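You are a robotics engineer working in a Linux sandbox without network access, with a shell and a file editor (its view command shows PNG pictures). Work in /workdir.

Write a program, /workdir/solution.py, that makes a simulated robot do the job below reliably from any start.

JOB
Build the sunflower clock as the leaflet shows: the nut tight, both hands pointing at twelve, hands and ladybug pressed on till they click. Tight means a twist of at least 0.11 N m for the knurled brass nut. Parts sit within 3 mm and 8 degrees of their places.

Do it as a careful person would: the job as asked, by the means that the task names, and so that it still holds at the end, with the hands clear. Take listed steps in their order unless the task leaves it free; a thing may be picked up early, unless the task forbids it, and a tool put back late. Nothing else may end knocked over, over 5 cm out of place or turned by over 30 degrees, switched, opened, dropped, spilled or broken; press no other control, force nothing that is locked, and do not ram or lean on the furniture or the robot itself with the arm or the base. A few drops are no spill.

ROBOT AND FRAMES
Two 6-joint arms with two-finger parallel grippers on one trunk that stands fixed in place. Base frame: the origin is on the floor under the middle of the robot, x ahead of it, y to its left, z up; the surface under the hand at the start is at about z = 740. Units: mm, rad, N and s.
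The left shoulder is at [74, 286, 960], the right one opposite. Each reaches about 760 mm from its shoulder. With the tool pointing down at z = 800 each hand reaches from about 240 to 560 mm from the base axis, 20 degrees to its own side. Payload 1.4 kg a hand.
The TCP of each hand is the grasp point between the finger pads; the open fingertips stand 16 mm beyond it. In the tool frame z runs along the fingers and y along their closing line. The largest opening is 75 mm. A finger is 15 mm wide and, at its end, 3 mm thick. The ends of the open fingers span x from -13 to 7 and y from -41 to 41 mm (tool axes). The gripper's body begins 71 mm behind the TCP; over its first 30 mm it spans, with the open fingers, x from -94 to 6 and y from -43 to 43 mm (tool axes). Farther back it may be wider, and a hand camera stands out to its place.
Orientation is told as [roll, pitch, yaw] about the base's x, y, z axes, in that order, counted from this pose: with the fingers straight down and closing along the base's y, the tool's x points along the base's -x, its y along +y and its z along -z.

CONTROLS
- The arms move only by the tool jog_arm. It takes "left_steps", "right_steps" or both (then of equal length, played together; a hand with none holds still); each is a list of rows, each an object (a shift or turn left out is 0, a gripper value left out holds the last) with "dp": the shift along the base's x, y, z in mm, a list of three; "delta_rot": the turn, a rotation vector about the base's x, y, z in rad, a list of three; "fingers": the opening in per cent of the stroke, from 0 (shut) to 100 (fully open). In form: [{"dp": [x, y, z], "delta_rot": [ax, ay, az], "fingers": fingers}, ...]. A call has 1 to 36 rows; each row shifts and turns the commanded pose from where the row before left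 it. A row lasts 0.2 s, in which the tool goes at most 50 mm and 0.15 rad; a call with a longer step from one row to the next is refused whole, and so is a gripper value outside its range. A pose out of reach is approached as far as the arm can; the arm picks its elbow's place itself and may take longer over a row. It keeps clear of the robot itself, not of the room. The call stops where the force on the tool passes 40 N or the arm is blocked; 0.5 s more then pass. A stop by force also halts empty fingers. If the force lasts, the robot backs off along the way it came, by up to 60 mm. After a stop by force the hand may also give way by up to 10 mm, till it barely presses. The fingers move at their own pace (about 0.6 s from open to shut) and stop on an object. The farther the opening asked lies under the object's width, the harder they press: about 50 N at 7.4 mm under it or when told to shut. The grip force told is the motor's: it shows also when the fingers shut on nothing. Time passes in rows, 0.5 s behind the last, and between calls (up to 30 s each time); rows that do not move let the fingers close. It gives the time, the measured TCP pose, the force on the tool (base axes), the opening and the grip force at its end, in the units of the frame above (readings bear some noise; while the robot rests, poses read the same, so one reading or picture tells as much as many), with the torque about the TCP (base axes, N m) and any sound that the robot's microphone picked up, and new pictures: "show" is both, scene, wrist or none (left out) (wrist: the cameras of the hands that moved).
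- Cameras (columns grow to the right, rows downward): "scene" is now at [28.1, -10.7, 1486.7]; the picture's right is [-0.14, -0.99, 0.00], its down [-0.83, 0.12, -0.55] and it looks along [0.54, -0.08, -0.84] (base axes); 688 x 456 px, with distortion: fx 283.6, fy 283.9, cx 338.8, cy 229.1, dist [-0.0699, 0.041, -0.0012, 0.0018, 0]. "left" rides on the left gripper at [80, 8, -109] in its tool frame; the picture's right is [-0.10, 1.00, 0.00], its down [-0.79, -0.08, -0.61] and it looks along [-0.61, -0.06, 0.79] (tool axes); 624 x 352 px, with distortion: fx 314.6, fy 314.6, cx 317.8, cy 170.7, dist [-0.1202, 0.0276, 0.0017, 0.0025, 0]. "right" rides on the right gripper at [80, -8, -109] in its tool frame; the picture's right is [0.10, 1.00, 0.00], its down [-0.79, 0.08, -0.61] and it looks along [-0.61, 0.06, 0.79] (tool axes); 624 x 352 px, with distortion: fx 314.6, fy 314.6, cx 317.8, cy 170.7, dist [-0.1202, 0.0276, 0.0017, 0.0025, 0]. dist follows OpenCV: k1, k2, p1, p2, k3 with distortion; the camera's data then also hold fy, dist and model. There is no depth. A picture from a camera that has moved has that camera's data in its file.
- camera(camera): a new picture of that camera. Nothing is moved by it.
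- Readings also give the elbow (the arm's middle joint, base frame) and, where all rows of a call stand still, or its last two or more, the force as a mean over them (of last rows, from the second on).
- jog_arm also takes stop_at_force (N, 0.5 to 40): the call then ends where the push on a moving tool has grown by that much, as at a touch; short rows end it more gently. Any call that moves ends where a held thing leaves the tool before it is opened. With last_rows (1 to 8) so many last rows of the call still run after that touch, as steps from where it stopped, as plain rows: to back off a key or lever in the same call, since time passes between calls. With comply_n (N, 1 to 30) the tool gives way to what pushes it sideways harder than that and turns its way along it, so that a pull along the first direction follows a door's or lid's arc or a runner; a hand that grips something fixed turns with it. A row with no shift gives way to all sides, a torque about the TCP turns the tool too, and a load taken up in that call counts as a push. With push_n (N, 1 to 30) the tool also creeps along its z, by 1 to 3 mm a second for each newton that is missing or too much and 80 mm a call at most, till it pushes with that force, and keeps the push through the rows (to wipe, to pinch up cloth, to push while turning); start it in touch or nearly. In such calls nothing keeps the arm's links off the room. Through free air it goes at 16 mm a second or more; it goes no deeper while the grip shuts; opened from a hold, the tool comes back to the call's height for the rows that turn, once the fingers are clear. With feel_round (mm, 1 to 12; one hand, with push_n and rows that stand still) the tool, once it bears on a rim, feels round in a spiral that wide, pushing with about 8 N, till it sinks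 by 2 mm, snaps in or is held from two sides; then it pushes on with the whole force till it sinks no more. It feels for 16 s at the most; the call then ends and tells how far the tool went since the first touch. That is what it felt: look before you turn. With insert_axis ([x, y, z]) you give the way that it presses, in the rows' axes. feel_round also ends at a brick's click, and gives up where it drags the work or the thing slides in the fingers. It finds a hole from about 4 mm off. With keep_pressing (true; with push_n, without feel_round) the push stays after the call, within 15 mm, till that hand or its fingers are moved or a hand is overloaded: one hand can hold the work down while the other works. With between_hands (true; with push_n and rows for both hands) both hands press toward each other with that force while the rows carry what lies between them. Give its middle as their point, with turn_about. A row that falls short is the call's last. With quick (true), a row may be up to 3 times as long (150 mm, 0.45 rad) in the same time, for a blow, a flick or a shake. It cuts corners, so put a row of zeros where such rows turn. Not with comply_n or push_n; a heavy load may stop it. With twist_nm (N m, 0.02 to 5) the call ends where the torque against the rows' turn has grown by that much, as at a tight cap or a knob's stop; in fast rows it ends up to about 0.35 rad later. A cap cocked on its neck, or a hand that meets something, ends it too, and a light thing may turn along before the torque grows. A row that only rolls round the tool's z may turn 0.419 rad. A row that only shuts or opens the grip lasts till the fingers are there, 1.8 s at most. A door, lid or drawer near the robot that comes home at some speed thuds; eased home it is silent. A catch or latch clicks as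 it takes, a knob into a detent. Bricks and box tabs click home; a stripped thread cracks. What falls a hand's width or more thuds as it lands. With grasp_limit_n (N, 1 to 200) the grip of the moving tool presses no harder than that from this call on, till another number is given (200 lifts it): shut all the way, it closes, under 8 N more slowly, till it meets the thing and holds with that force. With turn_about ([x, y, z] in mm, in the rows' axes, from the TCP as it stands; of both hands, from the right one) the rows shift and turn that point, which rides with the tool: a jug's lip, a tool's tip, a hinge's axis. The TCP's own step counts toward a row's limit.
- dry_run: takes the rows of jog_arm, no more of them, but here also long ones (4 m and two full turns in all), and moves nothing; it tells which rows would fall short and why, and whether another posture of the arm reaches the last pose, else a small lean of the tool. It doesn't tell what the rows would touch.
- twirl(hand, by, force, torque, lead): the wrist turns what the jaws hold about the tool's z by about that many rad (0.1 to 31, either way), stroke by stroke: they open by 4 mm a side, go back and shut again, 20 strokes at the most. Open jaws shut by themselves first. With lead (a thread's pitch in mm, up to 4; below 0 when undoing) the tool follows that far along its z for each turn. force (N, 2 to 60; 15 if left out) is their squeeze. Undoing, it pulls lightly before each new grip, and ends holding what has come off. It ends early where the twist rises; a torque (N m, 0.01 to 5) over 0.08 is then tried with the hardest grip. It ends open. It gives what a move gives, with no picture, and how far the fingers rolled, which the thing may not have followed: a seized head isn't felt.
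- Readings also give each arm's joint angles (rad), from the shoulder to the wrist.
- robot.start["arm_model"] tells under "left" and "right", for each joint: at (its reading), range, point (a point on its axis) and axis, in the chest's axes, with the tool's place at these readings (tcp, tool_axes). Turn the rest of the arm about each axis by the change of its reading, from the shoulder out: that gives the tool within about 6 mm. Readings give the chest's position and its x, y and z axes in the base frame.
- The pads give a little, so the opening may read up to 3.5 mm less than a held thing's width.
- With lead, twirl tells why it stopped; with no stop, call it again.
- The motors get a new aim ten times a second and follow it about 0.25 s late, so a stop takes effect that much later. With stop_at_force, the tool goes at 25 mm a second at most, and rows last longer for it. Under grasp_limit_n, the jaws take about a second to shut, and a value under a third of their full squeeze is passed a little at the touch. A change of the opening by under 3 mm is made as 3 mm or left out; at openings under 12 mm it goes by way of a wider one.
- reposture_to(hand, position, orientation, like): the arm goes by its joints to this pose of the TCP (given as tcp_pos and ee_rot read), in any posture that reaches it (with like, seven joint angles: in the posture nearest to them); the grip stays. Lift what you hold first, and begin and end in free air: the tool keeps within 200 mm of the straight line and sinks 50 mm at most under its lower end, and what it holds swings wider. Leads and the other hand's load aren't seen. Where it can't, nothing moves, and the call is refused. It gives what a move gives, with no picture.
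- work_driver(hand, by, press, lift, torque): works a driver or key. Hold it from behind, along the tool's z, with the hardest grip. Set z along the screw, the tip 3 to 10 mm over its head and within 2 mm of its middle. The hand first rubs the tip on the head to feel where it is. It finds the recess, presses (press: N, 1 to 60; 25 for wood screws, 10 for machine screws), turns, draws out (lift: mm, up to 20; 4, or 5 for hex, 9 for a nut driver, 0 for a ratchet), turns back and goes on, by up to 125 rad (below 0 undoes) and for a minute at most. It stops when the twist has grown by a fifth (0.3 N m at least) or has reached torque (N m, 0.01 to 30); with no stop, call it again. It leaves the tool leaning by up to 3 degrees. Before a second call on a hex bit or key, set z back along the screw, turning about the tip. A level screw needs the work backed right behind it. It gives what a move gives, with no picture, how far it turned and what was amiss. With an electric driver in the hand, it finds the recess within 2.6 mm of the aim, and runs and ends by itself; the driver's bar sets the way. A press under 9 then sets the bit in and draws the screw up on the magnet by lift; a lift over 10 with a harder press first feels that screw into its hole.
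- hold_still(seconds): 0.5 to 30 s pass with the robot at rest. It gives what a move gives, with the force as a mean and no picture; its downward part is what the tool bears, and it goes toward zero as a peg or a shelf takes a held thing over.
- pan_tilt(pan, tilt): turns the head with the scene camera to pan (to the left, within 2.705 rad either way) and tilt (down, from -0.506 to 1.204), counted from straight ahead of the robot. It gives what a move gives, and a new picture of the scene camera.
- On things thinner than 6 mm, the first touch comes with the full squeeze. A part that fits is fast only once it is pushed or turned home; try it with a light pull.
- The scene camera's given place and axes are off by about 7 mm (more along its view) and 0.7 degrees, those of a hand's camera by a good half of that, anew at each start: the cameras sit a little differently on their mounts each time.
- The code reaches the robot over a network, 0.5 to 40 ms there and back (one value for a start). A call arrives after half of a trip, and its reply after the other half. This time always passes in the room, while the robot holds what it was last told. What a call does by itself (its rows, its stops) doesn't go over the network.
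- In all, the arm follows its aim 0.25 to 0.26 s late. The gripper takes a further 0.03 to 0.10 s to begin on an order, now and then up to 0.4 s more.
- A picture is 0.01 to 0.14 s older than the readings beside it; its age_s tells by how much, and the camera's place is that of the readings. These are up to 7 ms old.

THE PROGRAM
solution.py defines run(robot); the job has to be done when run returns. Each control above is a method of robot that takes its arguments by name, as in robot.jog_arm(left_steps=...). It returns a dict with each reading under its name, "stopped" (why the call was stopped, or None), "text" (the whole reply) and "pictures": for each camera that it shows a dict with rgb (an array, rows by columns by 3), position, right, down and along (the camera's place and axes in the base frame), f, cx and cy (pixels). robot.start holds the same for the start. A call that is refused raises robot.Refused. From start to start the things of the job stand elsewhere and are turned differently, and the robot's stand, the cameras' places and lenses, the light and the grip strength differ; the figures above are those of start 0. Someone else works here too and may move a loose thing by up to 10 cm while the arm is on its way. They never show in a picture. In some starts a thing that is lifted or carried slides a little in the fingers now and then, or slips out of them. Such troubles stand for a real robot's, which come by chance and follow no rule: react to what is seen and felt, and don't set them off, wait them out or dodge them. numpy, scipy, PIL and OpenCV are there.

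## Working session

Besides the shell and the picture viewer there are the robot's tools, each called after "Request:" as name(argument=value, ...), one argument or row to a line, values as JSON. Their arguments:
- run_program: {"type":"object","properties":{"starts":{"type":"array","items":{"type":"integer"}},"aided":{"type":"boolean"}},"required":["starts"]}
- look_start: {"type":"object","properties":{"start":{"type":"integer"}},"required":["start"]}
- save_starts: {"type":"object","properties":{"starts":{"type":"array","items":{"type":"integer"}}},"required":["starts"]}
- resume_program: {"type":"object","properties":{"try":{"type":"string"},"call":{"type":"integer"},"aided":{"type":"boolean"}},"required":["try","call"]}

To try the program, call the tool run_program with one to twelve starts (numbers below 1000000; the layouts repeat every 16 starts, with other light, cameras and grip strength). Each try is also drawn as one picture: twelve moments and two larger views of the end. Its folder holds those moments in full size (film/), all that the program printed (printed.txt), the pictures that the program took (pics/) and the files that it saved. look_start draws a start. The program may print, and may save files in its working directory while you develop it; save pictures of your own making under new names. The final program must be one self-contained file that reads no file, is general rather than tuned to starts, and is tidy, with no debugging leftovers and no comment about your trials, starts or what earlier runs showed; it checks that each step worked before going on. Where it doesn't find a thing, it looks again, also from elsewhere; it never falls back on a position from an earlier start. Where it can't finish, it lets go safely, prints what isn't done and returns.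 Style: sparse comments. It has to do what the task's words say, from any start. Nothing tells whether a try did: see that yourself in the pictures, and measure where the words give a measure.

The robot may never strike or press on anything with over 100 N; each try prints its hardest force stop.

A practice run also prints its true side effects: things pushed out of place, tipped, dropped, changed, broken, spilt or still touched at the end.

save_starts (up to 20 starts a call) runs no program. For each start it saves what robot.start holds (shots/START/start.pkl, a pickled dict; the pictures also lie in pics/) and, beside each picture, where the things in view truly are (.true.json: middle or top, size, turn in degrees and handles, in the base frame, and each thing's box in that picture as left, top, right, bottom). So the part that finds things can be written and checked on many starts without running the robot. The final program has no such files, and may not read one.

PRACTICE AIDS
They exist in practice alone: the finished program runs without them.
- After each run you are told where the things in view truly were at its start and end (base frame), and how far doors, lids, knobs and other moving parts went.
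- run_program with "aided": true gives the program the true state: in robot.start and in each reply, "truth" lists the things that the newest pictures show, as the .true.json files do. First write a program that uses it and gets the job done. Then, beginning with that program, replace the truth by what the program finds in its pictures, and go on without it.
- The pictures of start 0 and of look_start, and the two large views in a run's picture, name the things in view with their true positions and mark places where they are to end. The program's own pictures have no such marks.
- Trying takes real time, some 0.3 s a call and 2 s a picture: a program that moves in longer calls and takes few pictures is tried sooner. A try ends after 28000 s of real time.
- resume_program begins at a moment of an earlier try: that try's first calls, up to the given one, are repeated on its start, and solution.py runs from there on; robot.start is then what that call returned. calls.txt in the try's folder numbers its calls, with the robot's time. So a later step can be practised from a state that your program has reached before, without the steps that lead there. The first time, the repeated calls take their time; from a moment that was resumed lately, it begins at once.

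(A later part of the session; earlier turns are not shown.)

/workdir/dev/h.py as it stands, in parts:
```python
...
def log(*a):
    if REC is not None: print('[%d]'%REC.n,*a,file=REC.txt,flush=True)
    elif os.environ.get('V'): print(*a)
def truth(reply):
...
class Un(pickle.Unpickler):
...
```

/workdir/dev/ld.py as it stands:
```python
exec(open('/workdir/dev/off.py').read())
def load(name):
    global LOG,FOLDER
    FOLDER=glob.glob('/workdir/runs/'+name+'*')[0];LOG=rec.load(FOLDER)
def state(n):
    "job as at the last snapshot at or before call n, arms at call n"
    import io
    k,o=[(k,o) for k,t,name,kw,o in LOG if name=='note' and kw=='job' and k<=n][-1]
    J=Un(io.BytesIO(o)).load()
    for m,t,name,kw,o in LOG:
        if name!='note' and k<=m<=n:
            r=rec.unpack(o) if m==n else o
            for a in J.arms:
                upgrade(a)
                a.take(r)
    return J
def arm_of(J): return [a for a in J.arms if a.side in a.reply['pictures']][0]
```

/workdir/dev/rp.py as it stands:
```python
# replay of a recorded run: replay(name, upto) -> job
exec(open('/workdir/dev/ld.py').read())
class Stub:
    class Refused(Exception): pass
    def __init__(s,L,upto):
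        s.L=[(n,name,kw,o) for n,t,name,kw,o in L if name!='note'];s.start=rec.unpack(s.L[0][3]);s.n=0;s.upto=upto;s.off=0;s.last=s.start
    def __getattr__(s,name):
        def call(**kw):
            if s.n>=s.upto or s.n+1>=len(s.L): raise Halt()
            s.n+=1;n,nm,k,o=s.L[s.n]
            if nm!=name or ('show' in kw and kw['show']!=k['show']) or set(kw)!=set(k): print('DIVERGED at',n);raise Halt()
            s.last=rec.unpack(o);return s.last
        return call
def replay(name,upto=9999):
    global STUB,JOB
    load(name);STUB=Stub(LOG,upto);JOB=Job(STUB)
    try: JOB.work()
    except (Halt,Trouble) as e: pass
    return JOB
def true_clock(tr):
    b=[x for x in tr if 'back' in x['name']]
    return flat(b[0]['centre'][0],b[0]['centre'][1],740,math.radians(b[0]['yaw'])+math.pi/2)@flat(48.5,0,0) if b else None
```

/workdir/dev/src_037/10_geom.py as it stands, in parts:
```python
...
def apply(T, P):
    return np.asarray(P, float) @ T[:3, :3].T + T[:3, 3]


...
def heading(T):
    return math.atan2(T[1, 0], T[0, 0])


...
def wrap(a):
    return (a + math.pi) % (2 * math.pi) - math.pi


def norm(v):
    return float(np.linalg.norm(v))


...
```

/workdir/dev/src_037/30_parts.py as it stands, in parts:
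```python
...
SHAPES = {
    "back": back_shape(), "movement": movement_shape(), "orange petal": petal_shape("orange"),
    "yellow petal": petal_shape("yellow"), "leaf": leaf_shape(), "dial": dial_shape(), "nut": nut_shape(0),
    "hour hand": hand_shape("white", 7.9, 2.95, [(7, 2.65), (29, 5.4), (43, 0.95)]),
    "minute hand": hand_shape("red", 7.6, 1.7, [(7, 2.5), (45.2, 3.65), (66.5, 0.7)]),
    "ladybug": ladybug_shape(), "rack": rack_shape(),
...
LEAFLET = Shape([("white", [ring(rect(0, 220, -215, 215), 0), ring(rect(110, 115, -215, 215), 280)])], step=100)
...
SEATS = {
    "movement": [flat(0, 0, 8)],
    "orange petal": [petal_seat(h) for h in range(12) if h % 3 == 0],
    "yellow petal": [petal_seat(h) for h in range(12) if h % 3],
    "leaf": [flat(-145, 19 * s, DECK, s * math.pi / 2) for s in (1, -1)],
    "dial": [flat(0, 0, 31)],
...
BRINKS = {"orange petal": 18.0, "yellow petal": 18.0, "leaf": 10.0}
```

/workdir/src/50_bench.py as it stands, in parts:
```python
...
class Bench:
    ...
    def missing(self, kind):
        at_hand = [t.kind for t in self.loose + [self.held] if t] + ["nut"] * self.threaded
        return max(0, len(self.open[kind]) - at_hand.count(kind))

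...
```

Request:
run_program(
  starts=[48,49,50,51,52,53,54,55],
  aided=true,
)

```text
start 48: the program ran to its end; ended at 31 s after 9 calls; force stops 0; side effects: none; picture: runs/038_start48/film.png
truly, at the start (base frame, mm): green clock back middle [411.0, -200.0, 758.0], turned -90.0 degrees; black clock movement middle [497.0, -407.0, 772.0], turned -102.0 degrees; orange petal middle [262.0, 14.0, 747.0], turned -147.0 degrees; yellow petal middle [269.0, -66.0, 747.0], turned 47.0 degrees; yellow petal middle [270.0, 196.0, 747.0], turned 86.0 degrees; orange petal middle [394.0, -58.0, 747.0], turned 84.0 degrees; yellow petal middle [342.0, 83.0, 747.0], turned -99.0 degrees; yellow petal middle [650.0, 106.0, 747.0], turned -130.0 degrees; orange petal middle [291.0, 299.0, 747.0], turned 85.0 degrees; yellow petal middle [479.0, -71.0, 747.0], turned -159.0 degrees; yellow petal middle [566.0, 209.0, 747.0], turned -1.0 degrees; orange petal middle [383.0, 268.0, 747.0], turned 97.0 degrees; yellow petal middle [496.0, 26.0, 747.0], turned 123.0 degrees; yellow petal middle [420.0, 78.0, 747.0], turned -87.0 degrees; brown clock dial middle [558.0, -563.0, 771.0], turned -114.0 degrees; green leaf middle [277.0, -326.0, 747.0], turned -2.0 degrees
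truly, at the end (base frame, mm): green clock back middle [411.0, -200.0, 758.0], turned -90.0 degrees; black clock movement middle [497.0, -407.0, 772.0], turned -102.0 degrees; orange petal middle [262.0, 14.0, 747.0], turned -147.0 degrees; yellow petal middle [269.0, -66.0, 747.0], turned 47.0 degrees; yellow petal middle [270.0, 196.0, 747.0], turned 86.0 degrees; orange petal middle [394.0, -58.0, 747.0], turned 84.0 degrees; yellow petal middle [342.0, 83.0, 747.0], turned -99.0 degrees; yellow petal middle [650.0, 106.0, 747.0], turned -130.0 degrees; orange petal middle [291.0, 299.0, 747.0], turned 85.0 degrees; yellow petal middle [479.0, -71.0, 747.0], turned -159.0 degrees; yellow petal middle [566.0, 209.0, 747.0], turned -1.0 degrees; orange petal middle [383.0, 268.0, 747.0], turned 97.0 degrees; yellow petal middle [496.0, 26.0, 747.0], turned 123.0 degrees; yellow petal middle [420.0, 78.0, 747.0], turned -87.0 degrees; brown clock dial middle [558.0, -563.0, 771.0], turned -114.0 degrees; green leaf middle [277.0, -326.0, 747.0], turned -2.0 degrees

start 49: the program ran to its end; ended at 29 s after 9 calls; force stops 0; side effects: none; picture: runs/038_start49/film.png
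truly, at the start (base frame, mm): green clock back middle [380.0, -193.0, 758.0], turned -90.0 degrees; black clock movement middle [555.0, -401.0, 772.0], turned 110.0 degrees; orange petal middle [313.0, -16.0, 747.0], turned -62.0 degrees; yellow petal middle [418.0, 298.0, 747.0], turned 5.0 degrees; yellow petal middle [368.0, 79.0, 747.0], turned -15.0 degrees; orange petal middle [607.0, -53.0, 747.0], turned 157.0 degrees; yellow petal middle [284.0, 118.0, 747.0], turned -59.0 degrees; yellow petal middle [461.0, -58.0, 747.0], turned 166.0 degrees; orange petal middle [566.0, -240.0, 747.0], turned -120.0 degrees; yellow petal middle [486.0, 79.0, 747.0], turned -82.0 degrees; yellow petal middle [328.0, 239.0, 747.0], turned -139.0 degrees; orange petal middle [242.0, -8.0, 747.0], turned 79.0 degrees; yellow petal middle [591.0, 162.0, 747.0], turned 169.0 degrees; yellow petal middle [592.0, 47.0, 747.0], turned -151.0 degrees; brown clock dial middle [514.0, -603.0, 771.0], turned -96.0 degrees; green leaf middle [283.0, -399.0, 747.0], turned -115.0 degrees
truly, at the end (base frame, mm): green clock back middle [380.0, -193.0, 758.0], turned -90.0 degrees; black clock movement middle [555.0, -401.0, 772.0], turned 110.0 degrees; orange petal middle [313.0, -16.0, 747.0], turned -62.0 degrees; yellow petal middle [418.0, 298.0, 747.0], turned 5.0 degrees; yellow petal middle [368.0, 79.0, 747.0], turned -15.0 degrees; orange petal middle [607.0, -53.0, 747.0], turned 157.0 degrees; yellow petal middle [284.0, 118.0, 747.0], turned -59.0 degrees; yellow petal middle [461.0, -58.0, 747.0], turned 166.0 degrees; orange petal middle [566.0, -240.0, 747.0], turned -120.0 degrees; yellow petal middle [486.0, 79.0, 747.0], turned -82.0 degrees; yellow petal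 middle [328.0, 239.0, 747.0], turned -139.0 degrees; orange petal middle [242.0, -8.0, 747.0], turned 79.0 degrees; yellow petal middle [591.0, 162.0, 747.0], turned 169.0 degrees; yellow petal middle [592.0, 47.0, 747.0], turned -151.0 degrees; brown clock dial middle [514.0, -603.0, 771.0], turned -96.0 degrees; green leaf middle [283.0, -399.0, 747.0], turned -115.0 degrees

start 50: the program ran to its end; ended at 33 s after 9 calls; force stops 0; side effects: none; picture: runs/038_start50/film.png
truly, at the start (base frame, mm): green clock back middle [411.0, -100.0, 758.0], turned -90.0 degrees; black clock movement middle [450.0, -322.0, 772.0], turned 133.0 degrees; orange petal middle [396.0, 95.0, 747.0], turned -165.0 degrees; yellow petal middle [345.0, 33.0, 747.0], turned -175.0 degrees; yellow petal middle [322.0, 400.0, 747.0], turned -15.0 degrees; orange petal middle [344.0, 320.0, 747.0], turned 114.0 degrees; yellow petal middle [267.0, 311.0, 747.0], turned 62.0 degrees; yellow petal middle [290.0, 108.0, 747.0], turned -149.0 degrees; orange petal middle [590.0, 83.0, 747.0], turned -88.0 degrees; yellow petal middle [581.0, -240.0, 747.0], turned -54.0 degrees; yellow petal middle [409.0, 197.0, 747.0], turned -95.0 degrees; orange petal middle [447.0, 24.0, 747.0], turned -175.0 degrees; yellow petal middle [575.0, 223.0, 747.0], turned -44.0 degrees; yellow petal middle [631.0, -63.0, 747.0], turned 101.0 degrees; brown clock dial middle [589.0, -478.0, 771.0], turned -101.0 degrees; green leaf middle [290.0, -297.0, 747.0], turned -107.0 degrees
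truly, at the end (base frame, mm): green clock back middle [411.0, -100.0, 758.0], turned -90.0 degrees; black clock movement middle [450.0, -322.0, 772.0], turned 133.0 degrees; orange petal middle [396.0, 95.0, 747.0], turned -165.0 degrees; yellow petal middle [345.0, 33.0, 747.0], turned -175.0 degrees; yellow petal middle [322.0, 400.0, 747.0], turned -15.0 degrees; orange petal middle [344.0, 320.0, 747.0], turned 114.0 degrees; yellow petal middle [267.0, 311.0, 747.0], turned 62.0 degrees; yellow petal middle [290.0, 108.0, 747.0], turned -149.0 degrees; orange petal middle [590.0, 83.0, 747.0], turned -88.0 degrees; yellow petal middle [581.0, -240.0, 747.0], turned -54.0 degrees; yellow petal middle [409.0, 197.0, 747.0], turned -95.0 degrees; orange petal middle [447.0, 24.0, 747.0], turned -175.0 degrees; yellow petal middle [575.0, 223.0, 747.0], turned -44.0 degrees; yellow petal middle [631.0, -63.0, 747.0], turned 101.0 degrees; brown clock dial middle [589.0, -478.0, 771.0], turned -101.0 degrees; green leaf middle [290.0, -297.0, 747.0], turned -107.0 degrees

start 51: the program ran to its end; ended at 30 s after 9 calls; force stops 0; side effects: none; picture: runs/038_start51/film.png
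truly, at the start (base frame, mm): green clock back middle [405.0, -208.0, 758.0], turned -89.0 degrees; black clock movement middle [438.0, -396.0, 772.0], turned -90.0 degrees; orange petal middle [322.0, -70.0, 747.0], turned 31.0 degrees; yellow petal middle [645.0, 156.0, 747.0], turned 122.0 degrees; yellow petal middle [263.0, 241.0, 747.0], turned 27.0 degrees; orange petal middle [475.0, -64.0, 747.0], turned 132.0 degrees; yellow petal middle [274.0, 141.0, 747.0], turned -77.0 degrees; yellow petal middle [389.0, 265.0, 747.0], turned 84.0 degrees; orange petal middle [550.0, 101.0, 747.0], turned -10.0 degrees; yellow petal middle [601.0, 7.0, 747.0], turned 60.0 degrees; yellow petal middle [479.0, 246.0, 747.0], turned -7.0 degrees; orange petal middle [451.0, 89.0, 747.0], turned -151.0 degrees; yellow petal middle [362.0, 84.0, 747.0], turned 97.0 degrees; yellow petal middle [599.0, -181.0, 747.0], turned -45.0 degrees; brown clock dial middle [544.0, -575.0, 771.0], turned -122.0 degrees; green leaf middle [281.0, -438.0, 747.0], turned 52.0 degrees
truly, at the end (base frame, mm): green clock back middle [405.0, -208.0, 758.0], turned -89.0 degrees; black clock movement middle [438.0, -396.0, 772.0], turned -90.0 degrees; orange petal middle [322.0, -70.0, 747.0], turned 31.0 degrees; yellow petal middle [645.0, 156.0, 747.0], turned 122.0 degrees; yellow petal middle [263.0, 241.0, 747.0], turned 27.0 degrees; orange petal middle [475.0, -64.0, 747.0], turned 132.0 degrees; yellow petal middle [274.0, 141.0, 747.0], turned -77.0 degrees; yellow petal middle [389.0, 265.0, 747.0], turned 84.0 degrees; orange petal middle [550.0, 101.0, 747.0], turned -10.0 degrees; yellow petal middle [601.0, 7.0, 747.0], turned 60.0 degrees; yellow petal middle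 [479.0, 246.0, 747.0], turned -7.0 degrees; orange petal middle [451.0, 89.0, 747.0], turned -151.0 degrees; yellow petal middle [362.0, 84.0, 747.0], turned 97.0 degrees; yellow petal middle [599.0, -181.0, 747.0], turned -45.0 degrees; brown clock dial middle [544.0, -575.0, 771.0], turned -122.0 degrees; green leaf middle [281.0, -438.0, 747.0], turned 52.0 degrees

start 52: the program ran to its end; ended at 33 s after 9 calls; force stops 0; side effects: none; picture: runs/038_start52/film.png
truly, at the start (base frame, mm): green clock back middle [377.0, -47.0, 758.0], turned -88.0 degrees; black clock movement middle [440.0, -216.0, 772.0], turned -123.0 degrees; orange petal middle [254.0, 196.0, 747.0], turned -89.0 degrees; yellow petal middle [380.0, 326.0, 747.0], turned 63.0 degrees; yellow petal middle [483.0, 350.0, 747.0], turned -170.0 degrees; orange petal middle [287.0, 393.0, 747.0], turned -110.0 degrees; yellow petal middle [312.0, 303.0, 747.0], turned 101.0 degrees; yellow petal middle [324.0, 495.0, 747.0], turned 34.0 degrees; orange petal middle [389.0, 104.0, 747.0], turned 30.0 degrees; yellow petal middle [658.0, 288.0, 747.0], turned 22.0 degrees; yellow petal middle [558.0, 475.0, 747.0], turned 78.0 degrees; orange petal middle [509.0, 241.0, 747.0], turned -131.0 degrees; yellow petal middle [364.0, 215.0, 747.0], turned 22.0 degrees; yellow petal middle [561.0, 154.0, 747.0], turned 20.0 degrees; brown clock dial middle [521.0, -382.0, 771.0], turned -91.0 degrees; green leaf middle [266.0, -247.0, 747.0], turned 80.0 degrees
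truly, at the end (base frame, mm): green clock back middle [377.0, -47.0, 758.0], turned -88.0 degrees; black clock movement middle [440.0, -216.0, 772.0], turned -123.0 degrees; orange petal middle [254.0, 196.0, 747.0], turned -89.0 degrees; yellow petal middle [380.0, 326.0, 747.0], turned 63.0 degrees; yellow petal middle [483.0, 350.0, 747.0], turned -170.0 degrees; orange petal middle [287.0, 393.0, 747.0], turned -110.0 degrees; yellow petal middle [312.0, 303.0, 747.0], turned 101.0 degrees; yellow petal middle [324.0, 495.0, 747.0], turned 34.0 degrees; orange petal middle [389.0, 104.0, 747.0], turned 30.0 degrees; yellow petal middle [658.0, 288.0, 747.0], turned 22.0 degrees; yellow petal middle [558.0, 475.0, 747.0], turned 78.0 degrees; orange petal middle [509.0, 241.0, 747.0], turned -131.0 degrees; yellow petal middle [364.0, 215.0, 747.0], turned 22.0 degrees; yellow petal middle [561.0, 154.0, 747.0], turned 20.0 degrees; brown clock dial middle [521.0, -382.0, 771.0], turned -91.0 degrees; green leaf middle [266.0, -247.0, 747.0], turned 80.0 degrees

start 53: the program ran to its end; ended at 30 s after 9 calls; force stops 0; side effects: none; picture: runs/038_start53/film.png
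truly, at the start (base frame, mm): green clock back middle [409.0, -35.0, 758.0], turned -89.0 degrees; black clock movement middle [428.0, -211.0, 772.0], turned -122.0 degrees; orange petal middle [341.0, 104.0, 747.0], turned 164.0 degrees; yellow petal middle [523.0, 273.0, 747.0], turned 36.0 degrees; yellow petal middle [362.0, 538.0, 747.0], turned -88.0 degrees; orange petal middle [359.0, 193.0, 747.0], turned 92.0 degrees; yellow petal middle [268.0, 289.0, 747.0], turned 39.0 degrees; yellow petal middle [424.0, 426.0, 747.0], turned -110.0 degrees; orange petal middle [374.0, 285.0, 747.0], turned 60.0 degrees; yellow petal middle [287.0, 191.0, 747.0], turned 29.0 degrees; orange petal middle [510.0, 193.0, 747.0], turned 172.0 degrees; yellow petal middle [605.0, 150.0, 747.0], turned -63.0 degrees; yellow petal middle [476.0, 105.0, 747.0], turned -7.0 degrees; brown clock dial middle [563.0, -387.0, 771.0], turned -123.0 degrees; green leaf middle [282.0, -194.0, 747.0], turned -102.0 degrees; green leaf middle [347.0, -248.0, 747.0], turned -81.0 degrees
truly, at the end (base frame, mm): green clock back middle [409.0, -35.0, 758.0], turned -89.0 degrees; black clock movement middle [428.0, -211.0, 772.0], turned -122.0 degrees; orange petal middle [341.0, 104.0, 747.0], turned 164.0 degrees; yellow petal middle [523.0, 273.0, 747.0], turned 36.0 degrees; yellow petal middle [362.0, 538.0, 747.0], turned -88.0 degrees; orange petal middle [359.0, 193.0, 747.0], turned 92.0 degrees; yellow petal middle [268.0, 289.0, 747.0], turned 39.0 degrees; yellow petal middle [424.0, 426.0, 747.0], turned -110.0 degrees; orange petal middle [374.0, 285.0, 747.0], turned 60.0 degrees; yellow petal middle [535.0, 357.0, 747.0], turned 7.0 degrees; yellow petal middle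 [287.0, 191.0, 747.0], turned 29.0 degrees; orange petal middle [510.0, 193.0, 747.0], turned 172.0 degrees; yellow petal middle [605.0, 150.0, 747.0], turned -63.0 degrees; yellow petal middle [476.0, 105.0, 747.0], turned -7.0 degrees; brown clock dial middle [563.0, -387.0, 771.0], turned -123.0 degrees; green leaf middle [282.0, -194.0, 747.0], turned -102.0 degrees

start 54: the program ran to its end; ended at 34 s after 9 calls; force stops 0; side effects: none; picture: runs/038_start54/film.png
truly, at the start (base frame, mm): green clock back middle [441.0, -76.0, 758.0], turned -99.0 degrees; black clock movement middle [615.0, -254.0, 772.0], turned 96.0 degrees; orange petal middle [341.0, 84.0, 747.0], turned 68.0 degrees; yellow petal middle [363.0, 402.0, 747.0], turned -172.0 degrees; yellow petal middle [677.0, 286.0, 747.0], turned 58.0 degrees; orange petal middle [375.0, 333.0, 747.0], turned -19.0 degrees; yellow petal middle [304.0, 187.0, 747.0], turned -98.0 degrees; yellow petal middle [389.0, 218.0, 747.0], turned 113.0 degrees; orange petal middle [523.0, 207.0, 747.0], turned -114.0 degrees; yellow petal middle [690.0, 172.0, 747.0], turned 19.0 degrees; yellow petal middle [535.0, 345.0, 747.0], turned -150.0 degrees; orange petal middle [662.0, 47.0, 747.0], turned -7.0 degrees; yellow petal middle [499.0, 100.0, 747.0], turned 5.0 degrees; yellow petal middle [671.0, -96.0, 747.0], turned 123.0 degrees; brown clock dial middle [618.0, -476.0, 771.0], turned -99.0 degrees; green leaf middle [347.0, -267.0, 747.0], turned -150.0 degrees
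truly, at the end (base frame, mm): green clock back middle [421.0, -135.0, 758.0], turned -100.0 degrees; black clock movement middle [615.0, -254.0, 772.0], turned 96.0 degrees; orange petal middle [341.0, 84.0, 747.0], turned 68.0 degrees; yellow petal middle [363.0, 402.0, 747.0], turned -172.0 degrees; yellow petal middle [677.0, 286.0, 747.0], turned 58.0 degrees; orange petal middle [375.0, 333.0, 747.0], turned -19.0 degrees; yellow petal middle [304.0, 187.0, 747.0], turned -98.0 degrees; yellow petal middle [389.0, 218.0, 747.0], turned 113.0 degrees; orange petal middle [523.0, 207.0, 747.0], turned -114.0 degrees; yellow petal middle [690.0, 172.0, 747.0], turned 19.0 degrees; yellow petal middle [535.0, 345.0, 747.0], turned -150.0 degrees; orange petal middle [662.0, 47.0, 747.0], turned -7.0 degrees; yellow petal middle [499.0, 100.0, 747.0], turned 5.0 degrees; yellow petal middle [671.0, -96.0, 747.0], turned 123.0 degrees; brown clock dial middle [618.0, -476.0, 771.0], turned -99.0 degrees; green leaf middle [347.0, -267.0, 747.0], turned -150.0 degrees

start 55: the program ran to its end; ended at 31 s after 9 calls; force stops 0; side effects: none; picture: runs/038_start55/film.png
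truly, at the start (base frame, mm): green clock back middle [446.0, -117.0, 758.0], turned -107.0 degrees; black clock movement middle [478.0, -354.0, 772.0], turned -77.0 degrees; orange petal middle [382.0, 92.0, 747.0], turned -136.0 degrees; yellow petal middle [587.0, 260.0, 747.0], turned -86.0 degrees; yellow petal middle [362.0, 447.0, 747.0], turned 36.0 degrees; orange petal middle [475.0, 122.0, 747.0], turned -8.0 degrees; yellow petal middle [458.0, 296.0, 747.0], turned -77.0 degrees; yellow petal middle [670.0, 116.0, 747.0], turned -3.0 degrees; orange petal middle [372.0, 343.0, 747.0], turned 56.0 degrees; yellow petal middle [581.0, 83.0, 747.0], turned 96.0 degrees; yellow petal middle [506.0, 376.0, 747.0], turned -177.0 degrees; orange petal middle [437.0, 201.0, 747.0], turned -61.0 degrees; yellow petal middle [663.0, -150.0, 747.0], turned -24.0 degrees; yellow petal middle [674.0, 11.0, 747.0], turned 171.0 degrees; brown clock dial middle [570.0, -491.0, 771.0], turned -93.0 degrees; green leaf middle [329.0, -335.0, 747.0], turned 138.0 degrees
truly, at the end (base frame, mm): green clock back middle [446.0, -117.0, 758.0], turned -107.0 degrees; black clock movement middle [478.0, -354.0, 772.0], turned -77.0 degrees; orange petal middle [382.0, 92.0, 747.0], turned -136.0 degrees; yellow petal middle [587.0, 260.0, 747.0], turned -86.0 degrees; yellow petal middle [362.0, 447.0, 747.0], turned 36.0 degrees; orange petal middle [475.0, 122.0, 747.0], turned -8.0 degrees; yellow petal middle [458.0, 296.0, 747.0], turned -77.0 degrees; yellow petal middle [670.0, 116.0, 747.0], turned -3.0 degrees; orange petal middle [372.0, 343.0, 747.0], turned 56.0 degrees; yellow petal middle [581.0, 83.0, 747.0], turned 96.0 degrees; yellow petal middle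 [506.0, 376.0, 747.0], turned -177.0 degrees; orange petal middle [437.0, 201.0, 747.0], turned -61.0 degrees; yellow petal middle [663.0, -150.0, 747.0], turned -24.0 degrees; yellow petal middle [674.0, 11.0, 747.0], turned 171.0 degrees; brown clock dial middle [570.0, -491.0, 771.0], turned -93.0 degrees; green leaf middle [329.0, -335.0, 747.0], turned 138.0 degrees
```

Request:
run_program(
  starts=[56,57,58,59,60,61,62,63],
  aided=true,
)

```text
start 56: the program ran to its end; ended at 32 s after 9 calls; force stops 0; side effects: none; picture: runs/039_start56/film.png
truly, at the start (base frame, mm): green clock back middle [485.0, -78.0, 758.0], turned -90.0 degrees; black clock movement middle [531.0, -255.0, 772.0], turned -69.0 degrees; orange petal middle [612.0, 78.0, 747.0], turned 117.0 degrees; yellow petal middle [526.0, 129.0, 747.0], turned -135.0 degrees; yellow petal middle [360.0, 391.0, 747.0], turned -135.0 degrees; orange petal middle [497.0, 335.0, 747.0], turned 16.0 degrees; yellow petal middle [638.0, 210.0, 747.0], turned 151.0 degrees; yellow petal middle [535.0, 398.0, 747.0], turned -168.0 degrees; orange petal middle [422.0, 146.0, 747.0], turned -17.0 degrees; yellow petal middle [499.0, 217.0, 747.0], turned 85.0 degrees; yellow petal middle [349.0, 199.0, 747.0], turned -97.0 degrees; orange petal middle [695.0, -22.0, 747.0], turned 88.0 degrees; yellow petal middle [449.0, 427.0, 747.0], turned -117.0 degrees; yellow petal middle [675.0, -154.0, 747.0], turned -52.0 degrees; brown clock dial middle [675.0, -415.0, 771.0], turned -80.0 degrees; green leaf middle [375.0, -266.0, 747.0], turned -25.0 degrees
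truly, at the end (base frame, mm): green clock back middle [485.0, -78.0, 758.0], turned -90.0 degrees; black clock movement middle [531.0, -255.0, 772.0], turned -69.0 degrees; orange petal middle [612.0, 78.0, 747.0], turned 117.0 degrees; yellow petal middle [526.0, 129.0, 747.0], turned -135.0 degrees; yellow petal middle [360.0, 391.0, 747.0], turned -135.0 degrees; orange petal middle [497.0, 335.0, 747.0], turned 16.0 degrees; yellow petal middle [638.0, 210.0, 747.0], turned 151.0 degrees; yellow petal middle [535.0, 398.0, 747.0], turned -168.0 degrees; orange petal middle [422.0, 146.0, 747.0], turned -17.0 degrees; yellow petal middle [499.0, 217.0, 747.0], turned 85.0 degrees; yellow petal middle [349.0, 199.0, 747.0], turned -97.0 degrees; orange petal middle [695.0, -22.0, 747.0], turned 88.0 degrees; yellow petal middle [449.0, 427.0, 747.0], turned -117.0 degrees; yellow petal middle [675.0, -154.0, 747.0], turned -52.0 degrees; brown clock dial middle [675.0, -415.0, 771.0], turned -80.0 degrees; green leaf middle [375.0, -266.0, 747.0], turned -25.0 degrees

start 57: the program ran to its end; ended at 30 s after 9 calls; force stops 0; side effects: none; picture: runs/039_start57/film.png
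truly, at the start (base frame, mm): green clock back middle [570.0, -98.0, 758.0], turned 73.0 degrees; black clock movement middle [530.0, -312.0, 772.0], turned -98.0 degrees; orange petal middle [355.0, -25.0, 747.0], turned 11.0 degrees; yellow petal middle [395.0, 380.0, 747.0], turned 114.0 degrees; yellow petal middle [405.0, 159.0, 747.0], turned -3.0 degrees; orange petal middle [447.0, 83.0, 747.0], turned -44.0 degrees; yellow petal middle [571.0, 287.0, 747.0], turned -91.0 degrees; yellow petal middle [458.0, 287.0, 747.0], turned -111.0 degrees; orange petal middle [534.0, 104.0, 747.0], turned 76.0 degrees; yellow petal middle [597.0, 154.0, 747.0], turned 83.0 degrees; yellow petal middle [736.0, 171.0, 747.0], turned 73.0 degrees; orange petal middle [525.0, 189.0, 747.0], turned -7.0 degrees; yellow petal middle [651.0, 310.0, 747.0], turned -82.0 degrees; yellow petal middle [676.0, 80.0, 747.0], turned -68.0 degrees; brown clock dial middle [688.0, -430.0, 771.0], turned -80.0 degrees; green leaf middle [377.0, -304.0, 747.0], turned -56.0 degrees
truly, at the end (base frame, mm): green clock back middle [570.0, -98.0, 758.0], turned 73.0 degrees; black clock movement middle [530.0, -312.0, 772.0], turned -98.0 degrees; orange petal middle [355.0, -25.0, 747.0], turned 11.0 degrees; yellow petal middle [395.0, 380.0, 747.0], turned 114.0 degrees; yellow petal middle [405.0, 159.0, 747.0], turned -3.0 degrees; orange petal middle [447.0, 83.0, 747.0], turned -44.0 degrees; yellow petal middle [571.0, 287.0, 747.0], turned -91.0 degrees; yellow petal middle [458.0, 287.0, 747.0], turned -111.0 degrees; orange petal middle [534.0, 104.0, 747.0], turned 76.0 degrees; yellow petal middle [597.0, 154.0, 747.0], turned 83.0 degrees; yellow petal middle [736.0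, 171.0, 747.0], turned 73.0 degrees; orange petal middle [525.0, 189.0, 747.0], turned -7.0 degrees; yellow petal middle [651.0, 310.0, 747.0], turned -82.0 degrees; yellow petal middle [676.0, 80.0, 747.0], turned -68.0 degrees; brown clock dial middle [688.0, -430.0, 771.0], turned -80.0 degrees; green leaf middle [377.0, -304.0, 747.0], turned -56.0 degrees

start 58: the program ran to its end; ended at 31 s after 9 calls; force stops 0; side effects: none; picture: runs/039_start58/film.png
truly, at the start (base frame, mm): green clock back middle [461.0, -100.0, 758.0], turned -90.0 degrees; black clock movement middle [663.0, -136.0, 772.0], turned 135.0 degrees; orange petal middle [374.0, 58.0, 747.0], turned 156.0 degrees; yellow petal middle [381.0, 173.0, 747.0], turned 100.0 degrees; yellow petal middle [400.0, 390.0, 747.0], turned 172.0 degrees; orange petal middle [593.0, 331.0, 747.0], turned 97.0 degrees; yellow petal middle [300.0, 208.0, 747.0], turned 33.0 degrees; yellow petal middle [357.0, 311.0, 747.0], turned 25.0 degrees; orange petal middle [661.0, -34.0, 747.0], turned 42.0 degrees; yellow petal middle [500.0, 118.0, 747.0], turned -103.0 degrees; yellow petal middle [512.0, 328.0, 747.0], turned -108.0 degrees; orange petal middle [571.0, 127.0, 747.0], turned -97.0 degrees; yellow petal middle [532.0, 231.0, 747.0], turned 27.0 degrees; yellow petal middle [664.0, 97.0, 747.0], turned 78.0 degrees; brown clock dial middle [648.0, -461.0, 771.0], turned -86.0 degrees; green leaf middle [313.0, -383.0, 747.0], turned 152.0 degrees
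truly, at the end (base frame, mm): green clock back middle [461.0, -100.0, 758.0], turned -90.0 degrees; black clock movement middle [663.0, -136.0, 772.0], turned 135.0 degrees; orange petal middle [374.0, 58.0, 747.0], turned 156.0 degrees; yellow petal middle [381.0, 173.0, 747.0], turned 100.0 degrees; yellow petal middle [400.0, 390.0, 747.0], turned 172.0 degrees; orange petal middle [593.0, 331.0, 747.0], turned 97.0 degrees; yellow petal middle [300.0, 208.0, 747.0], turned 33.0 degrees; yellow petal middle [357.0, 311.0, 747.0], turned 25.0 degrees; orange petal middle [661.0, -34.0, 747.0], turned 42.0 degrees; yellow petal middle [500.0, 118.0, 747.0], turned -103.0 degrees; yellow petal middle [512.0, 328.0, 747.0], turned -108.0 degrees; orange petal middle [571.0, 127.0, 747.0], turned -97.0 degrees; yellow petal middle [532.0, 231.0, 747.0], turned 27.0 degrees; yellow petal middle [664.0, 97.0, 747.0], turned 78.0 degrees; brown clock dial middle [648.0, -461.0, 771.0], turned -86.0 degrees; green leaf middle [517.0, -263.0, 747.0], turned -161.0 degrees

start 59: the program ran to its end; ended at 32 s after 9 calls; force stops 0; side effects: none; picture: runs/039_start59/film.png
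truly, at the start (base frame, mm): green clock back middle [511.0, -100.0, 758.0], turned -90.0 degrees; black clock movement middle [530.0, -318.0, 772.0], turned -119.0 degrees; orange petal middle [339.0, -115.0, 747.0], turned -91.0 degrees; yellow petal middle [392.0, 124.0, 747.0], turned 175.0 degrees; yellow petal middle [413.0, 295.0, 747.0], turned -174.0 degrees; orange petal middle [490.0, 271.0, 747.0], turned 81.0 degrees; yellow petal middle [415.0, 52.0, 747.0], turned 103.0 degrees; yellow petal middle [576.0, 414.0, 747.0], turned 4.0 degrees; orange petal middle [511.0, 39.0, 747.0], turned 57.0 degrees; yellow petal middle [698.0, 43.0, 747.0], turned 58.0 degrees; yellow petal middle [566.0, 344.0, 747.0], turned -146.0 degrees; orange petal middle [670.0, 240.0, 747.0], turned 156.0 degrees; yellow petal middle [566.0, 169.0, 747.0], turned 57.0 degrees; yellow petal middle [610.0, 49.0, 747.0], turned -113.0 degrees; brown clock dial middle [604.0, -471.0, 771.0], turned -92.0 degrees; green leaf middle [331.0, -219.0, 747.0], turned -68.0 degrees
truly, at the end (base frame, mm): green clock back middle [511.0, -100.0, 758.0], turned -90.0 degrees; black clock movement middle [530.0, -318.0, 772.0], turned -119.0 degrees; orange petal middle [339.0, -115.0, 747.0], turned -91.0 degrees; yellow petal middle [392.0, 124.0, 747.0], turned 175.0 degrees; yellow petal middle [413.0, 295.0, 747.0], turned -174.0 degrees; orange petal middle [490.0, 271.0, 747.0], turned 81.0 degrees; yellow petal middle [415.0, 52.0, 747.0], turned 103.0 degrees; yellow petal middle [576.0, 414.0, 747.0], turned 4.0 degrees; orange petal middle [511.0, 39.0, 747.0], turned 57.0 degrees; yellow petal middle [698.0, 43.0, 747.0], turned 58.0 degrees; yellow petal middle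 [566.0, 344.0, 747.0], turned -146.0 degrees; orange petal middle [670.0, 240.0, 747.0], turned 156.0 degrees; yellow petal middle [566.0, 169.0, 747.0], turned 57.0 degrees; yellow petal middle [610.0, 49.0, 747.0], turned -113.0 degrees; brown clock dial middle [604.0, -471.0, 771.0], turned -92.0 degrees; green leaf middle [331.0, -219.0, 747.0], turned -68.0 degrees

start 60: the program ran to its end; ended at 33 s after 9 calls; force stops 0; side effects: none; picture: runs/039_start60/film.png
truly, at the start (base frame, mm): green clock back middle [509.0, -62.0, 758.0], turned -5.0 degrees; black clock movement middle [517.0, -256.0, 772.0], turned -96.0 degrees; orange petal middle [318.0, -75.0, 747.0], turned -28.0 degrees; yellow petal middle [280.0, 445.0, 747.0], turned -136.0 degrees; yellow petal middle [281.0, 114.0, 747.0], turned 63.0 degrees; orange petal middle [414.0, 142.0, 747.0], turned 124.0 degrees; yellow petal middle [323.0, 16.0, 747.0], turned 10.0 degrees; yellow petal middle [499.0, 451.0, 747.0], turned 84.0 degrees; orange petal middle [627.0, 230.0, 747.0], turned 110.0 degrees; yellow petal middle [507.0, 146.0, 747.0], turned -91.0 degrees; yellow petal middle [329.0, 253.0, 747.0], turned 84.0 degrees; orange petal middle [442.0, 365.0, 747.0], turned 75.0 degrees; yellow petal middle [512.0, 248.0, 747.0], turned -157.0 degrees; yellow petal middle [592.0, 134.0, 747.0], turned 53.0 degrees; brown clock dial middle [587.0, -419.0, 771.0], turned -106.0 degrees; green leaf middle [293.0, -151.0, 747.0], turned -170.0 degrees
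truly, at the end (base frame, mm): green clock back middle [509.0, -62.0, 758.0], turned -5.0 degrees; black clock movement middle [517.0, -256.0, 772.0], turned -96.0 degrees; orange petal middle [318.0, -75.0, 747.0], turned -28.0 degrees; yellow petal middle [280.0, 445.0, 747.0], turned -136.0 degrees; yellow petal middle [281.0, 114.0, 747.0], turned 63.0 degrees; orange petal middle [414.0, 142.0, 747.0], turned 124.0 degrees; yellow petal middle [323.0, 16.0, 747.0], turned 10.0 degrees; yellow petal middle [499.0, 451.0, 747.0], turned 84.0 degrees; orange petal middle [627.0, 230.0, 747.0], turned 110.0 degrees; yellow petal middle [507.0, 146.0, 747.0], turned -91.0 degrees; yellow petal middle [329.0, 253.0, 747.0], turned 84.0 degrees; orange petal middle [442.0, 365.0, 747.0], turned 75.0 degrees; yellow petal middle [512.0, 248.0, 747.0], turned -157.0 degrees; yellow petal middle [592.0, 134.0, 747.0], turned 53.0 degrees; brown clock dial middle [587.0, -419.0, 771.0], turned -106.0 degrees; green leaf middle [293.0, -151.0, 747.0], turned -170.0 degrees

start 61: the program ran to its end; ended at 33 s after 9 calls; force stops 0; side effects: none; picture: runs/039_start61/film.png
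truly, at the start (base frame, mm): green clock back middle [440.0, -137.0, 758.0], turned -91.0 degrees; black clock movement middle [496.0, -278.0, 772.0], turned -91.0 degrees; orange petal middle [485.0, 120.0, 747.0], turned -83.0 degrees; yellow petal middle [401.0, 187.0, 747.0], turned -99.0 degrees; yellow petal middle [639.0, 399.0, 747.0], turned 120.0 degrees; orange petal middle [521.0, 15.0, 747.0], turned 103.0 degrees; yellow petal middle [347.0, 305.0, 747.0], turned 90.0 degrees; yellow petal middle [398.0, 81.0, 747.0], turned -84.0 degrees; orange petal middle [577.0, 105.0, 747.0], turned -5.0 degrees; yellow petal middle [662.0, -111.0, 747.0], turned 104.0 degrees; yellow petal middle [570.0, 313.0, 747.0], turned 30.0 degrees; orange petal middle [448.0, 372.0, 747.0], turned 113.0 degrees; yellow petal middle [612.0, 223.0, 747.0], turned 134.0 degrees; yellow petal middle [637.0, 27.0, 747.0], turned 150.0 degrees; brown clock dial middle [578.0, -463.0, 771.0], turned -71.0 degrees; green leaf middle [318.0, -299.0, 747.0], turned -15.0 degrees
truly, at the end (base frame, mm): green clock back middle [440.0, -137.0, 758.0], turned -91.0 degrees; black clock movement middle [496.0, -278.0, 772.0], turned -91.0 degrees; orange petal middle [485.0, 120.0, 747.0], turned -83.0 degrees; yellow petal middle [401.0, 187.0, 747.0], turned -99.0 degrees; yellow petal middle [639.0, 399.0, 747.0], turned 120.0 degrees; orange petal middle [521.0, 15.0, 747.0], turned 103.0 degrees; yellow petal middle [347.0, 305.0, 747.0], turned 90.0 degrees; yellow petal middle [398.0, 81.0, 747.0], turned -84.0 degrees; orange petal middle [577.0, 105.0, 747.0], turned -5.0 degrees; yellow petal middle [662.0, -111.0, 747.0], turned 104.0 degrees; yellow petal middle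 [570.0, 313.0, 747.0], turned 30.0 degrees; orange petal middle [448.0, 372.0, 747.0], turned 113.0 degrees; yellow petal middle [612.0, 223.0, 747.0], turned 134.0 degrees; yellow petal middle [637.0, 27.0, 747.0], turned 150.0 degrees; brown clock dial middle [578.0, -463.0, 771.0], turned -71.0 degrees; green leaf middle [318.0, -299.0, 747.0], turned -15.0 degrees

start 62: the program ran to its end; ended at 32 s after 9 calls; force stops 0; side effects: none; picture: runs/039_start62/film.png
truly, at the start (base frame, mm): green clock back middle [461.0, -150.0, 758.0], turned -90.0 degrees; black clock movement middle [480.0, -355.0, 772.0], turned -20.0 degrees; orange petal middle [283.0, 1.0, 747.0], turned 56.0 degrees; yellow petal middle [382.0, 176.0, 747.0], turned -88.0 degrees; yellow petal middle [302.0, 104.0, 747.0], turned -73.0 degrees; orange petal middle [457.0, -274.0, 747.0], turned -168.0 degrees; yellow petal middle [321.0, 279.0, 747.0], turned 24.0 degrees; yellow petal middle [475.0, 288.0, 747.0], turned -109.0 degrees; orange petal middle [462.0, 94.0, 747.0], turned -164.0 degrees; yellow petal middle [556.0, 44.0, 747.0], turned 110.0 degrees; yellow petal middle [402.0, -1.0, 747.0], turned -83.0 degrees; orange petal middle [639.0, 137.0, 747.0], turned 26.0 degrees; yellow petal middle [550.0, 144.0, 747.0], turned 108.0 degrees; yellow petal middle [658.0, -99.0, 747.0], turned 92.0 degrees; brown clock dial middle [596.0, -513.0, 771.0], turned -88.0 degrees; green leaf middle [317.0, -380.0, 747.0], turned 162.0 degrees
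truly, at the end (base frame, mm): green clock back middle [461.0, -150.0, 758.0], turned -90.0 degrees; black clock movement middle [480.0, -355.0, 772.0], turned -20.0 degrees; orange petal middle [283.0, 1.0, 747.0], turned 56.0 degrees; yellow petal middle [382.0, 176.0, 747.0], turned -88.0 degrees; yellow petal middle [302.0, 104.0, 747.0], turned -73.0 degrees; orange petal middle [457.0, -274.0, 747.0], turned -168.0 degrees; yellow petal middle [321.0, 279.0, 747.0], turned 24.0 degrees; yellow petal middle [475.0, 288.0, 747.0], turned -109.0 degrees; orange petal middle [462.0, 94.0, 747.0], turned -164.0 degrees; yellow petal middle [556.0, 44.0, 747.0], turned 110.0 degrees; yellow petal middle [402.0, -1.0, 747.0], turned -83.0 degrees; orange petal middle [639.0, 137.0, 747.0], turned 26.0 degrees; yellow petal middle [550.0, 144.0, 747.0], turned 108.0 degrees; yellow petal middle [658.0, -99.0, 747.0], turned 92.0 degrees; brown clock dial middle [596.0, -513.0, 771.0], turned -88.0 degrees; green leaf middle [317.0, -380.0, 747.0], turned 162.0 degrees

start 63: the program ran to its end; ended at 29 s after 9 calls; force stops 0; side effects: none; picture: runs/039_start63/film.png
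truly, at the start (base frame, mm): green clock back middle [505.0, -150.0, 758.0], turned -89.0 degrees; black clock movement middle [620.0, -298.0, 772.0], turned -130.0 degrees; orange petal middle [634.0, 219.0, 747.0], turned -136.0 degrees; yellow petal middle [377.0, 43.0, 747.0], turned -41.0 degrees; yellow petal middle [407.0, 350.0, 747.0], turned -39.0 degrees; orange petal middle [463.0, 7.0, 747.0], turned -66.0 degrees; yellow petal middle [383.0, 157.0, 747.0], turned 3.0 degrees; yellow petal middle [402.0, 247.0, 747.0], turned -82.0 degrees; orange petal middle [708.0, 89.0, 747.0], turned -40.0 degrees; yellow petal middle [607.0, 55.0, 747.0], turned 34.0 degrees; yellow petal middle [533.0, 242.0, 747.0], turned 94.0 degrees; orange petal middle [556.0, 145.0, 747.0], turned 105.0 degrees; yellow petal middle [514.0, 361.0, 747.0], turned -163.0 degrees; yellow petal middle [466.0, 134.0, 747.0], turned -124.0 degrees; brown clock dial middle [747.0, -462.0, 771.0], turned -119.0 degrees; green leaf middle [391.0, -318.0, 747.0], turned -71.0 degrees
truly, at the end (base frame, mm): green clock back middle [505.0, -150.0, 758.0], turned -89.0 degrees; black clock movement middle [620.0, -298.0, 772.0], turned -130.0 degrees; orange petal middle [634.0, 219.0, 747.0], turned -136.0 degrees; yellow petal middle [377.0, 43.0, 747.0], turned -41.0 degrees; yellow petal middle [407.0, 350.0, 747.0], turned -39.0 degrees; orange petal middle [463.0, 7.0, 747.0], turned -66.0 degrees; yellow petal middle [383.0, 157.0, 747.0], turned 3.0 degrees; yellow petal middle [402.0, 247.0, 747.0], turned -82.0 degrees; orange petal middle [708.0, 89.0, 747.0], turned -40.0 degrees; yellow petal middle [607.0, 55.0, 747.0], turned 34.0 degrees; yellow petal middle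 [533.0, 242.0, 747.0], turned 94.0 degrees; orange petal middle [556.0, 145.0, 747.0], turned 105.0 degrees; yellow petal middle [514.0, 361.0, 747.0], turned -163.0 degrees; yellow petal middle [466.0, 134.0, 747.0], turned -124.0 degrees; brown clock dial middle [747.0, -462.0, 771.0], turned -119.0 degrees; green leaf middle [391.0, -318.0, 747.0], turned -71.0 degrees
```

```bash
cd /workdir; cat runs/038_start54/log.txt | cut -c1-170; cat > dev/t47.py <<'EOF'
exec(open('/workdir/dev/rp.py').read())
import io
def snap(n=None): return Un(io.BytesIO([o for k,t,name,kw,o in LOG if name=='note' and (n is None or k==n)][-1])).load()
for k in range(48,64):
    load('03[89]_start%d'%k);J=snap();tr=[o['truth'] for n,t,name,kw,o in LOG if name=='pan_tilt'][-1]
    th=truth({'truth':tr});E=[];flips=0
    for n,T in th:
        if n=='back': continue
        m=apply(T,SHAPES[n].middle);t=min([t for t in J.loose if t.kind==n],key=lambda t:norm(t.middle-m));E.append((t.middle-m)[:2]);flips+=n in BRINKS and abs(wrap(heading(t.T)-heading(T)))>1.5
    E=np.array(E);C=true_clock([o['truth'] for n,t,name,kw,o in LOG if name!='note' and o.get('truth')][-1])
    print(k,k%16,'missing',[(n,J.missing(n)) for n in SEATS if J.missing(n)],'mean',E.mean(0),'maxdev %.0f'%np.abs(E-E.mean(0)).max(),'flips',flips,'clock',(J.clock-C)[:2,3],'leaflet',LEAFLET in J.fixtures,'wall %.0f'%J.arms[1].wall,[a.side for a in J.arms if a.calibrated],'cal',open(FOLDER+'/log.txt').read().count(' cal '))
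EOF
python dev/t47.py
```

```text
[3] edge 566.0
[5] survey [] [('nut', array([ 399., -385.])), ('hou', array([ 441., -397.])), ('min', array([ 482., -407.])), ('mov', array([ 613., -247.])), ('ora', array([328.,  66.])
[6]    clock 0.93 480 [-4.5  4.1 -0.9 -0.3 -1.6  6. ]
[6]  cal [-4.5  4.1 -0.9 -0.3 -1.6  6. ] [  -17.3    -1.2    -1.     21.2   -15.9    16.4 -7159.7 -2229.8    72.4]
[7]    clock 0.60 313 [ -9.3 -61.8  -0.   -1.3  -0.8 -31.3]
[7]  cal [ -9.3 -61.8  -0.   -1.3  -0.8 -31.3] [  -6.6  123.9 -196.8   96.1  -90.7  -36.2 3012.3 7236.6 -122.6]
[8]    clock 0.66 326 [   0.1  -33.6   -5.5   -1.9    3.  -105.3]
[8]  cal [   0.1  -33.6   -5.5   -1.9    3.  -105.3] [   -21.4    109.    -171.4    138.5   -174.3   -503.6 -14096.1   3028.3   -287.2]
[9]    clock 0.54 279 [ 12.5 -38.9 -10.4 -13.2  -0.9 -70.4]
[9]  cal [ 12.5 -38.9 -10.4 -13.2  -0.9 -70.4] [    91.7    126.3   -212.9    118.2     52.9    314.  -14331.   -3149.1  -1309. ]
48 0 missing [] mean [-5.8 -3. ] maxdev 3 flips 0 clock [ 0.1 -3.5] leaflet True wall 513 ['right'] cal 4
49 1 missing [] mean [-0.3 -0.8] maxdev 6 flips 0 clock [ 5.1 -4.9] leaflet True wall 521 ['right'] cal 4
50 2 missing [] mean [2.8 4.6] maxdev 8 flips 0 clock [8.1 1.5] leaflet True wall 625 ['right'] cal 4
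51 3 missing [] mean [-6.6 -3.6] maxdev 7 flips 2 clock [-3.7 -2.8] leaflet True wall 509 ['right'] cal 4
52 4 missing [] mean [-0.4  1.3] maxdev 8 flips 0 clock [2.1 2.6] leaflet True wall 721 ['right'] cal 4
53 5 missing [] mean [3.9 3.2] maxdev 7 flips 0 clock [ 8.9 -1. ] leaflet True wall 733 ['right'] cal 4
54 6 missing [] mean [-16.7   2. ] maxdev 7 flips 2 clock [10.9 59.1] leaflet True wall 621 ['right'] cal 4
55 7 missing [] mean [ 7.6 14.5] maxdev 8 flips 0 clock [-26.7   0.6] leaflet True wall 637 ['right'] cal 4
56 8 missing [] mean [-14.    1.6] maxdev 10 flips 1 clock [-5.4  1.4] leaflet True wall 669 ['right'] cal 4
57 9 missing [] mean [-1.1 -2.1] maxdev 5 flips 1 clock [-1.1 -3.9] leaflet False wall 613 ['right'] cal 4
58 10 missing [] mean [-7.1  5. ] maxdev 11 flips 1 clock [-4.2 -0.8] leaflet True wall 629 ['right'] cal 4
59 11 missing [] mean [-12.    1.2] maxdev 5 flips 1 clock [-8.9 -1.8] leaflet True wall 633 ['right'] cal 4
60 12 missing [] mean [-19.9   0.6] maxdev 10 flips 0 clock [-17.2   0. ] leaflet True wall 657 ['right'] cal 4
61 13 missing [] mean [14.  14.3] maxdev 10 flips 1 clock [-17.7  -0.3] leaflet True wall 637 ['right'] cal 4
62 14 missing [] mean [-5.6 -6. ] maxdev 12 flips 0 clock [-4.1 -7.8] leaflet True wall 573 ['right'] cal 4
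63 15 missing [] mean [-10.6  -2.8] maxdev 8 flips 0 clock [-8.8 -6.4] leaflet True wall 565 ['right'] cal 4
```

```bash
cd /workdir && for k in 55 60 61 59 56 48; do echo $k; grep -E "cal|clock" runs/03[89]_start$k/log.txt | sed 's/  */ /g' | cut -c1-150 | awk '/clock/{s=$3" "$4} /cal/{print s,$0}'; done
```

```text
55
0.93 480 [6] cal [ 3.8 2.7 6.7 3. -6.3 -1.7] [ -8.7 8.4 4.3 99.7 -16.2 29.9 -27305.8 -16427.4 -66.9]
0.90 475 [7] cal [ 0.5 -0.2 4.1 0.7 -0.1 -0. ] [ -10.5 -5.1 29.5 96.3 -17.2 4. -32768.3 -20635.4 -44. ]
0.92 445 [8] cal [-1.8 2.7 0.3 -0. 0.2 0.4] [ -12. -4.8 29.6 95.1 -17.1 5.2 -32628.8 -20085.8 -44.4]
0.81 318 [9] cal [ 0.9 0.1 1.3 0.4 -0.3 -0.1] [ -12.6 -2. 26.2 97.8 -18.2 -2.4 -32516.8 -20009.4 -37.9]
60
0.89 374 [6] cal [ 14.1 -16.7 8.1 -3.3 -4.2 1.9] [ 6.6 -5.8 20.7 69.4 29.3 13.6 -6905.3 5758.6 24.1]
0.92 475 [7] cal [-1. 1.5 0.1 -0.6 0.7 -0.3] [ 7.7 -3.5 16.9 70. 28.3 39.8 -6812.5 6012.1 -1. ]
0.92 442 [8] cal [ 1.1 1.4 -0.5 0. -0.2 0.2] [ 7.4 -4.4 17.4 71. 29.4 39.9 -7057.3 6424.2 -0.7]
0.89 463 [9] cal [ 0.8 -1.1 0.7 -0. -0.1 0. ] [ 7.3 -1.3 12.7 72.9 29.2 38.6 -6492.6 5715.3 0.7]
61
0.90 477 [6] cal [-14.1 -8.1 2.5 0.8 -3.8 -3.5] [ 0.4 11. -11.4 61.9 -7.4 19.9 -32559.1 -11069.7 -79.9]
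0.84 395 [7] cal [ 0.4 -2.3 4. 1.8 0.3 0.2] [ -1.1 2.5 4.3 65.8 -9.1 -38.5 -38077.1 -14051.6 -25.8]
0.91 400 [8] cal [-2.6 -0.6 -0.3 -0.1 0.4 0.2] [ -1.2 -3.2 13.5 59.7 -8.9 -36.5 -39488.8 -14569. -26.5]
0.83 341 [9] cal [ 0.2 1.3 0.9 0.3 -0.2 -0.1] [ -1.7 -1.9 12.3 60.9 -8.9 -40.1 -39504. -14500.6 -24. ]
59
0.89 481 [6] cal [-9.7 -5.3 2. 1.4 -1.7 -2.5] [ 6.4 -0.1 2.5 30.4 12.9 8.5 -20216.2 -8661.9 -46.5]
0.95 427 [7] cal [-0.3 -0.8 1.5 1. -0.2 0. ] [ 4.7 -0.1 2.7 38.1 11.3 -29.1 -22679.1 -9962.6 -11.6]
0.92 379 [8] cal [-0.9 -0.4 -0.2 0.1 -0.2 -0. ] [ 4.5 0.3 1.2 40.4 10.9 -30.9 -23251.9 -10184.1 -10.2]
0.83 337 [9] cal [-0.9 0.6 -0.1 -0.2 -0.3 -0. ] [ 3.1 -0.2 1.9 40.8 8.5 -36.6 -23685.9 -10145.2 -5.6]
56
0.92 514 [6] cal [-4.2 -4.7 0.4 -0.9 -1.8 -0.3] [ -5.9 1.6 -0.8 19.7 -24. 10.2 -11744.4 -3789.2 -19.4]
0.86 409 [7] cal [ 1.3 -0.8 2.4 0.9 -0.2 -0.2] [ -7.7 -3. 8.1 23.3 -27.6 -18. -14630.7 -5235.7 4. ]
0.90 391 [8] cal [-1.1 1.1 -0.3 0.2 0.1 0.2] [ -7.7 -4.2 9.5 23. -26. -16.7 -15022.2 -5418. 3.6]
0.83 347 [9] cal [ 0.9 0.6 1.2 0. -0.2 -0. ] [ -8.4 -0.3 3.9 25.2 -27.5 -20.6 -14197.1 -4922.1 6.8]
48
0.91 508 [6] cal [-13.4 2.1 -3.8 -2.5 -0.1 -2.2] [ -21.5 3. -11.2 1.4 -41.7 6. -8864.6 5263.3 -60.9]
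0.87 389 [7] cal [ 1.4 -1.3 3.6 1.5 -0.3 0. ] [ -24.9 -4.3 0.2 8.9 -46.4 -45.1 -14130.8 3897.4 -16. ]
0.92 378 [8] cal [-3.7 0.3 1.4 -0.1 -0. 0.3] [ -26.2 -3.3 1.6 5.6 -48. -46.6 -15048.1 4003.2 -13.9]
0.84 361 [9] cal [ 1.5 0.5 1. 0.2 -0.5 -0.2] [ -26.9 -0.3 -2.2 8.7 -49.1 -52.7 -14669. 4155.8 -9.3]
```

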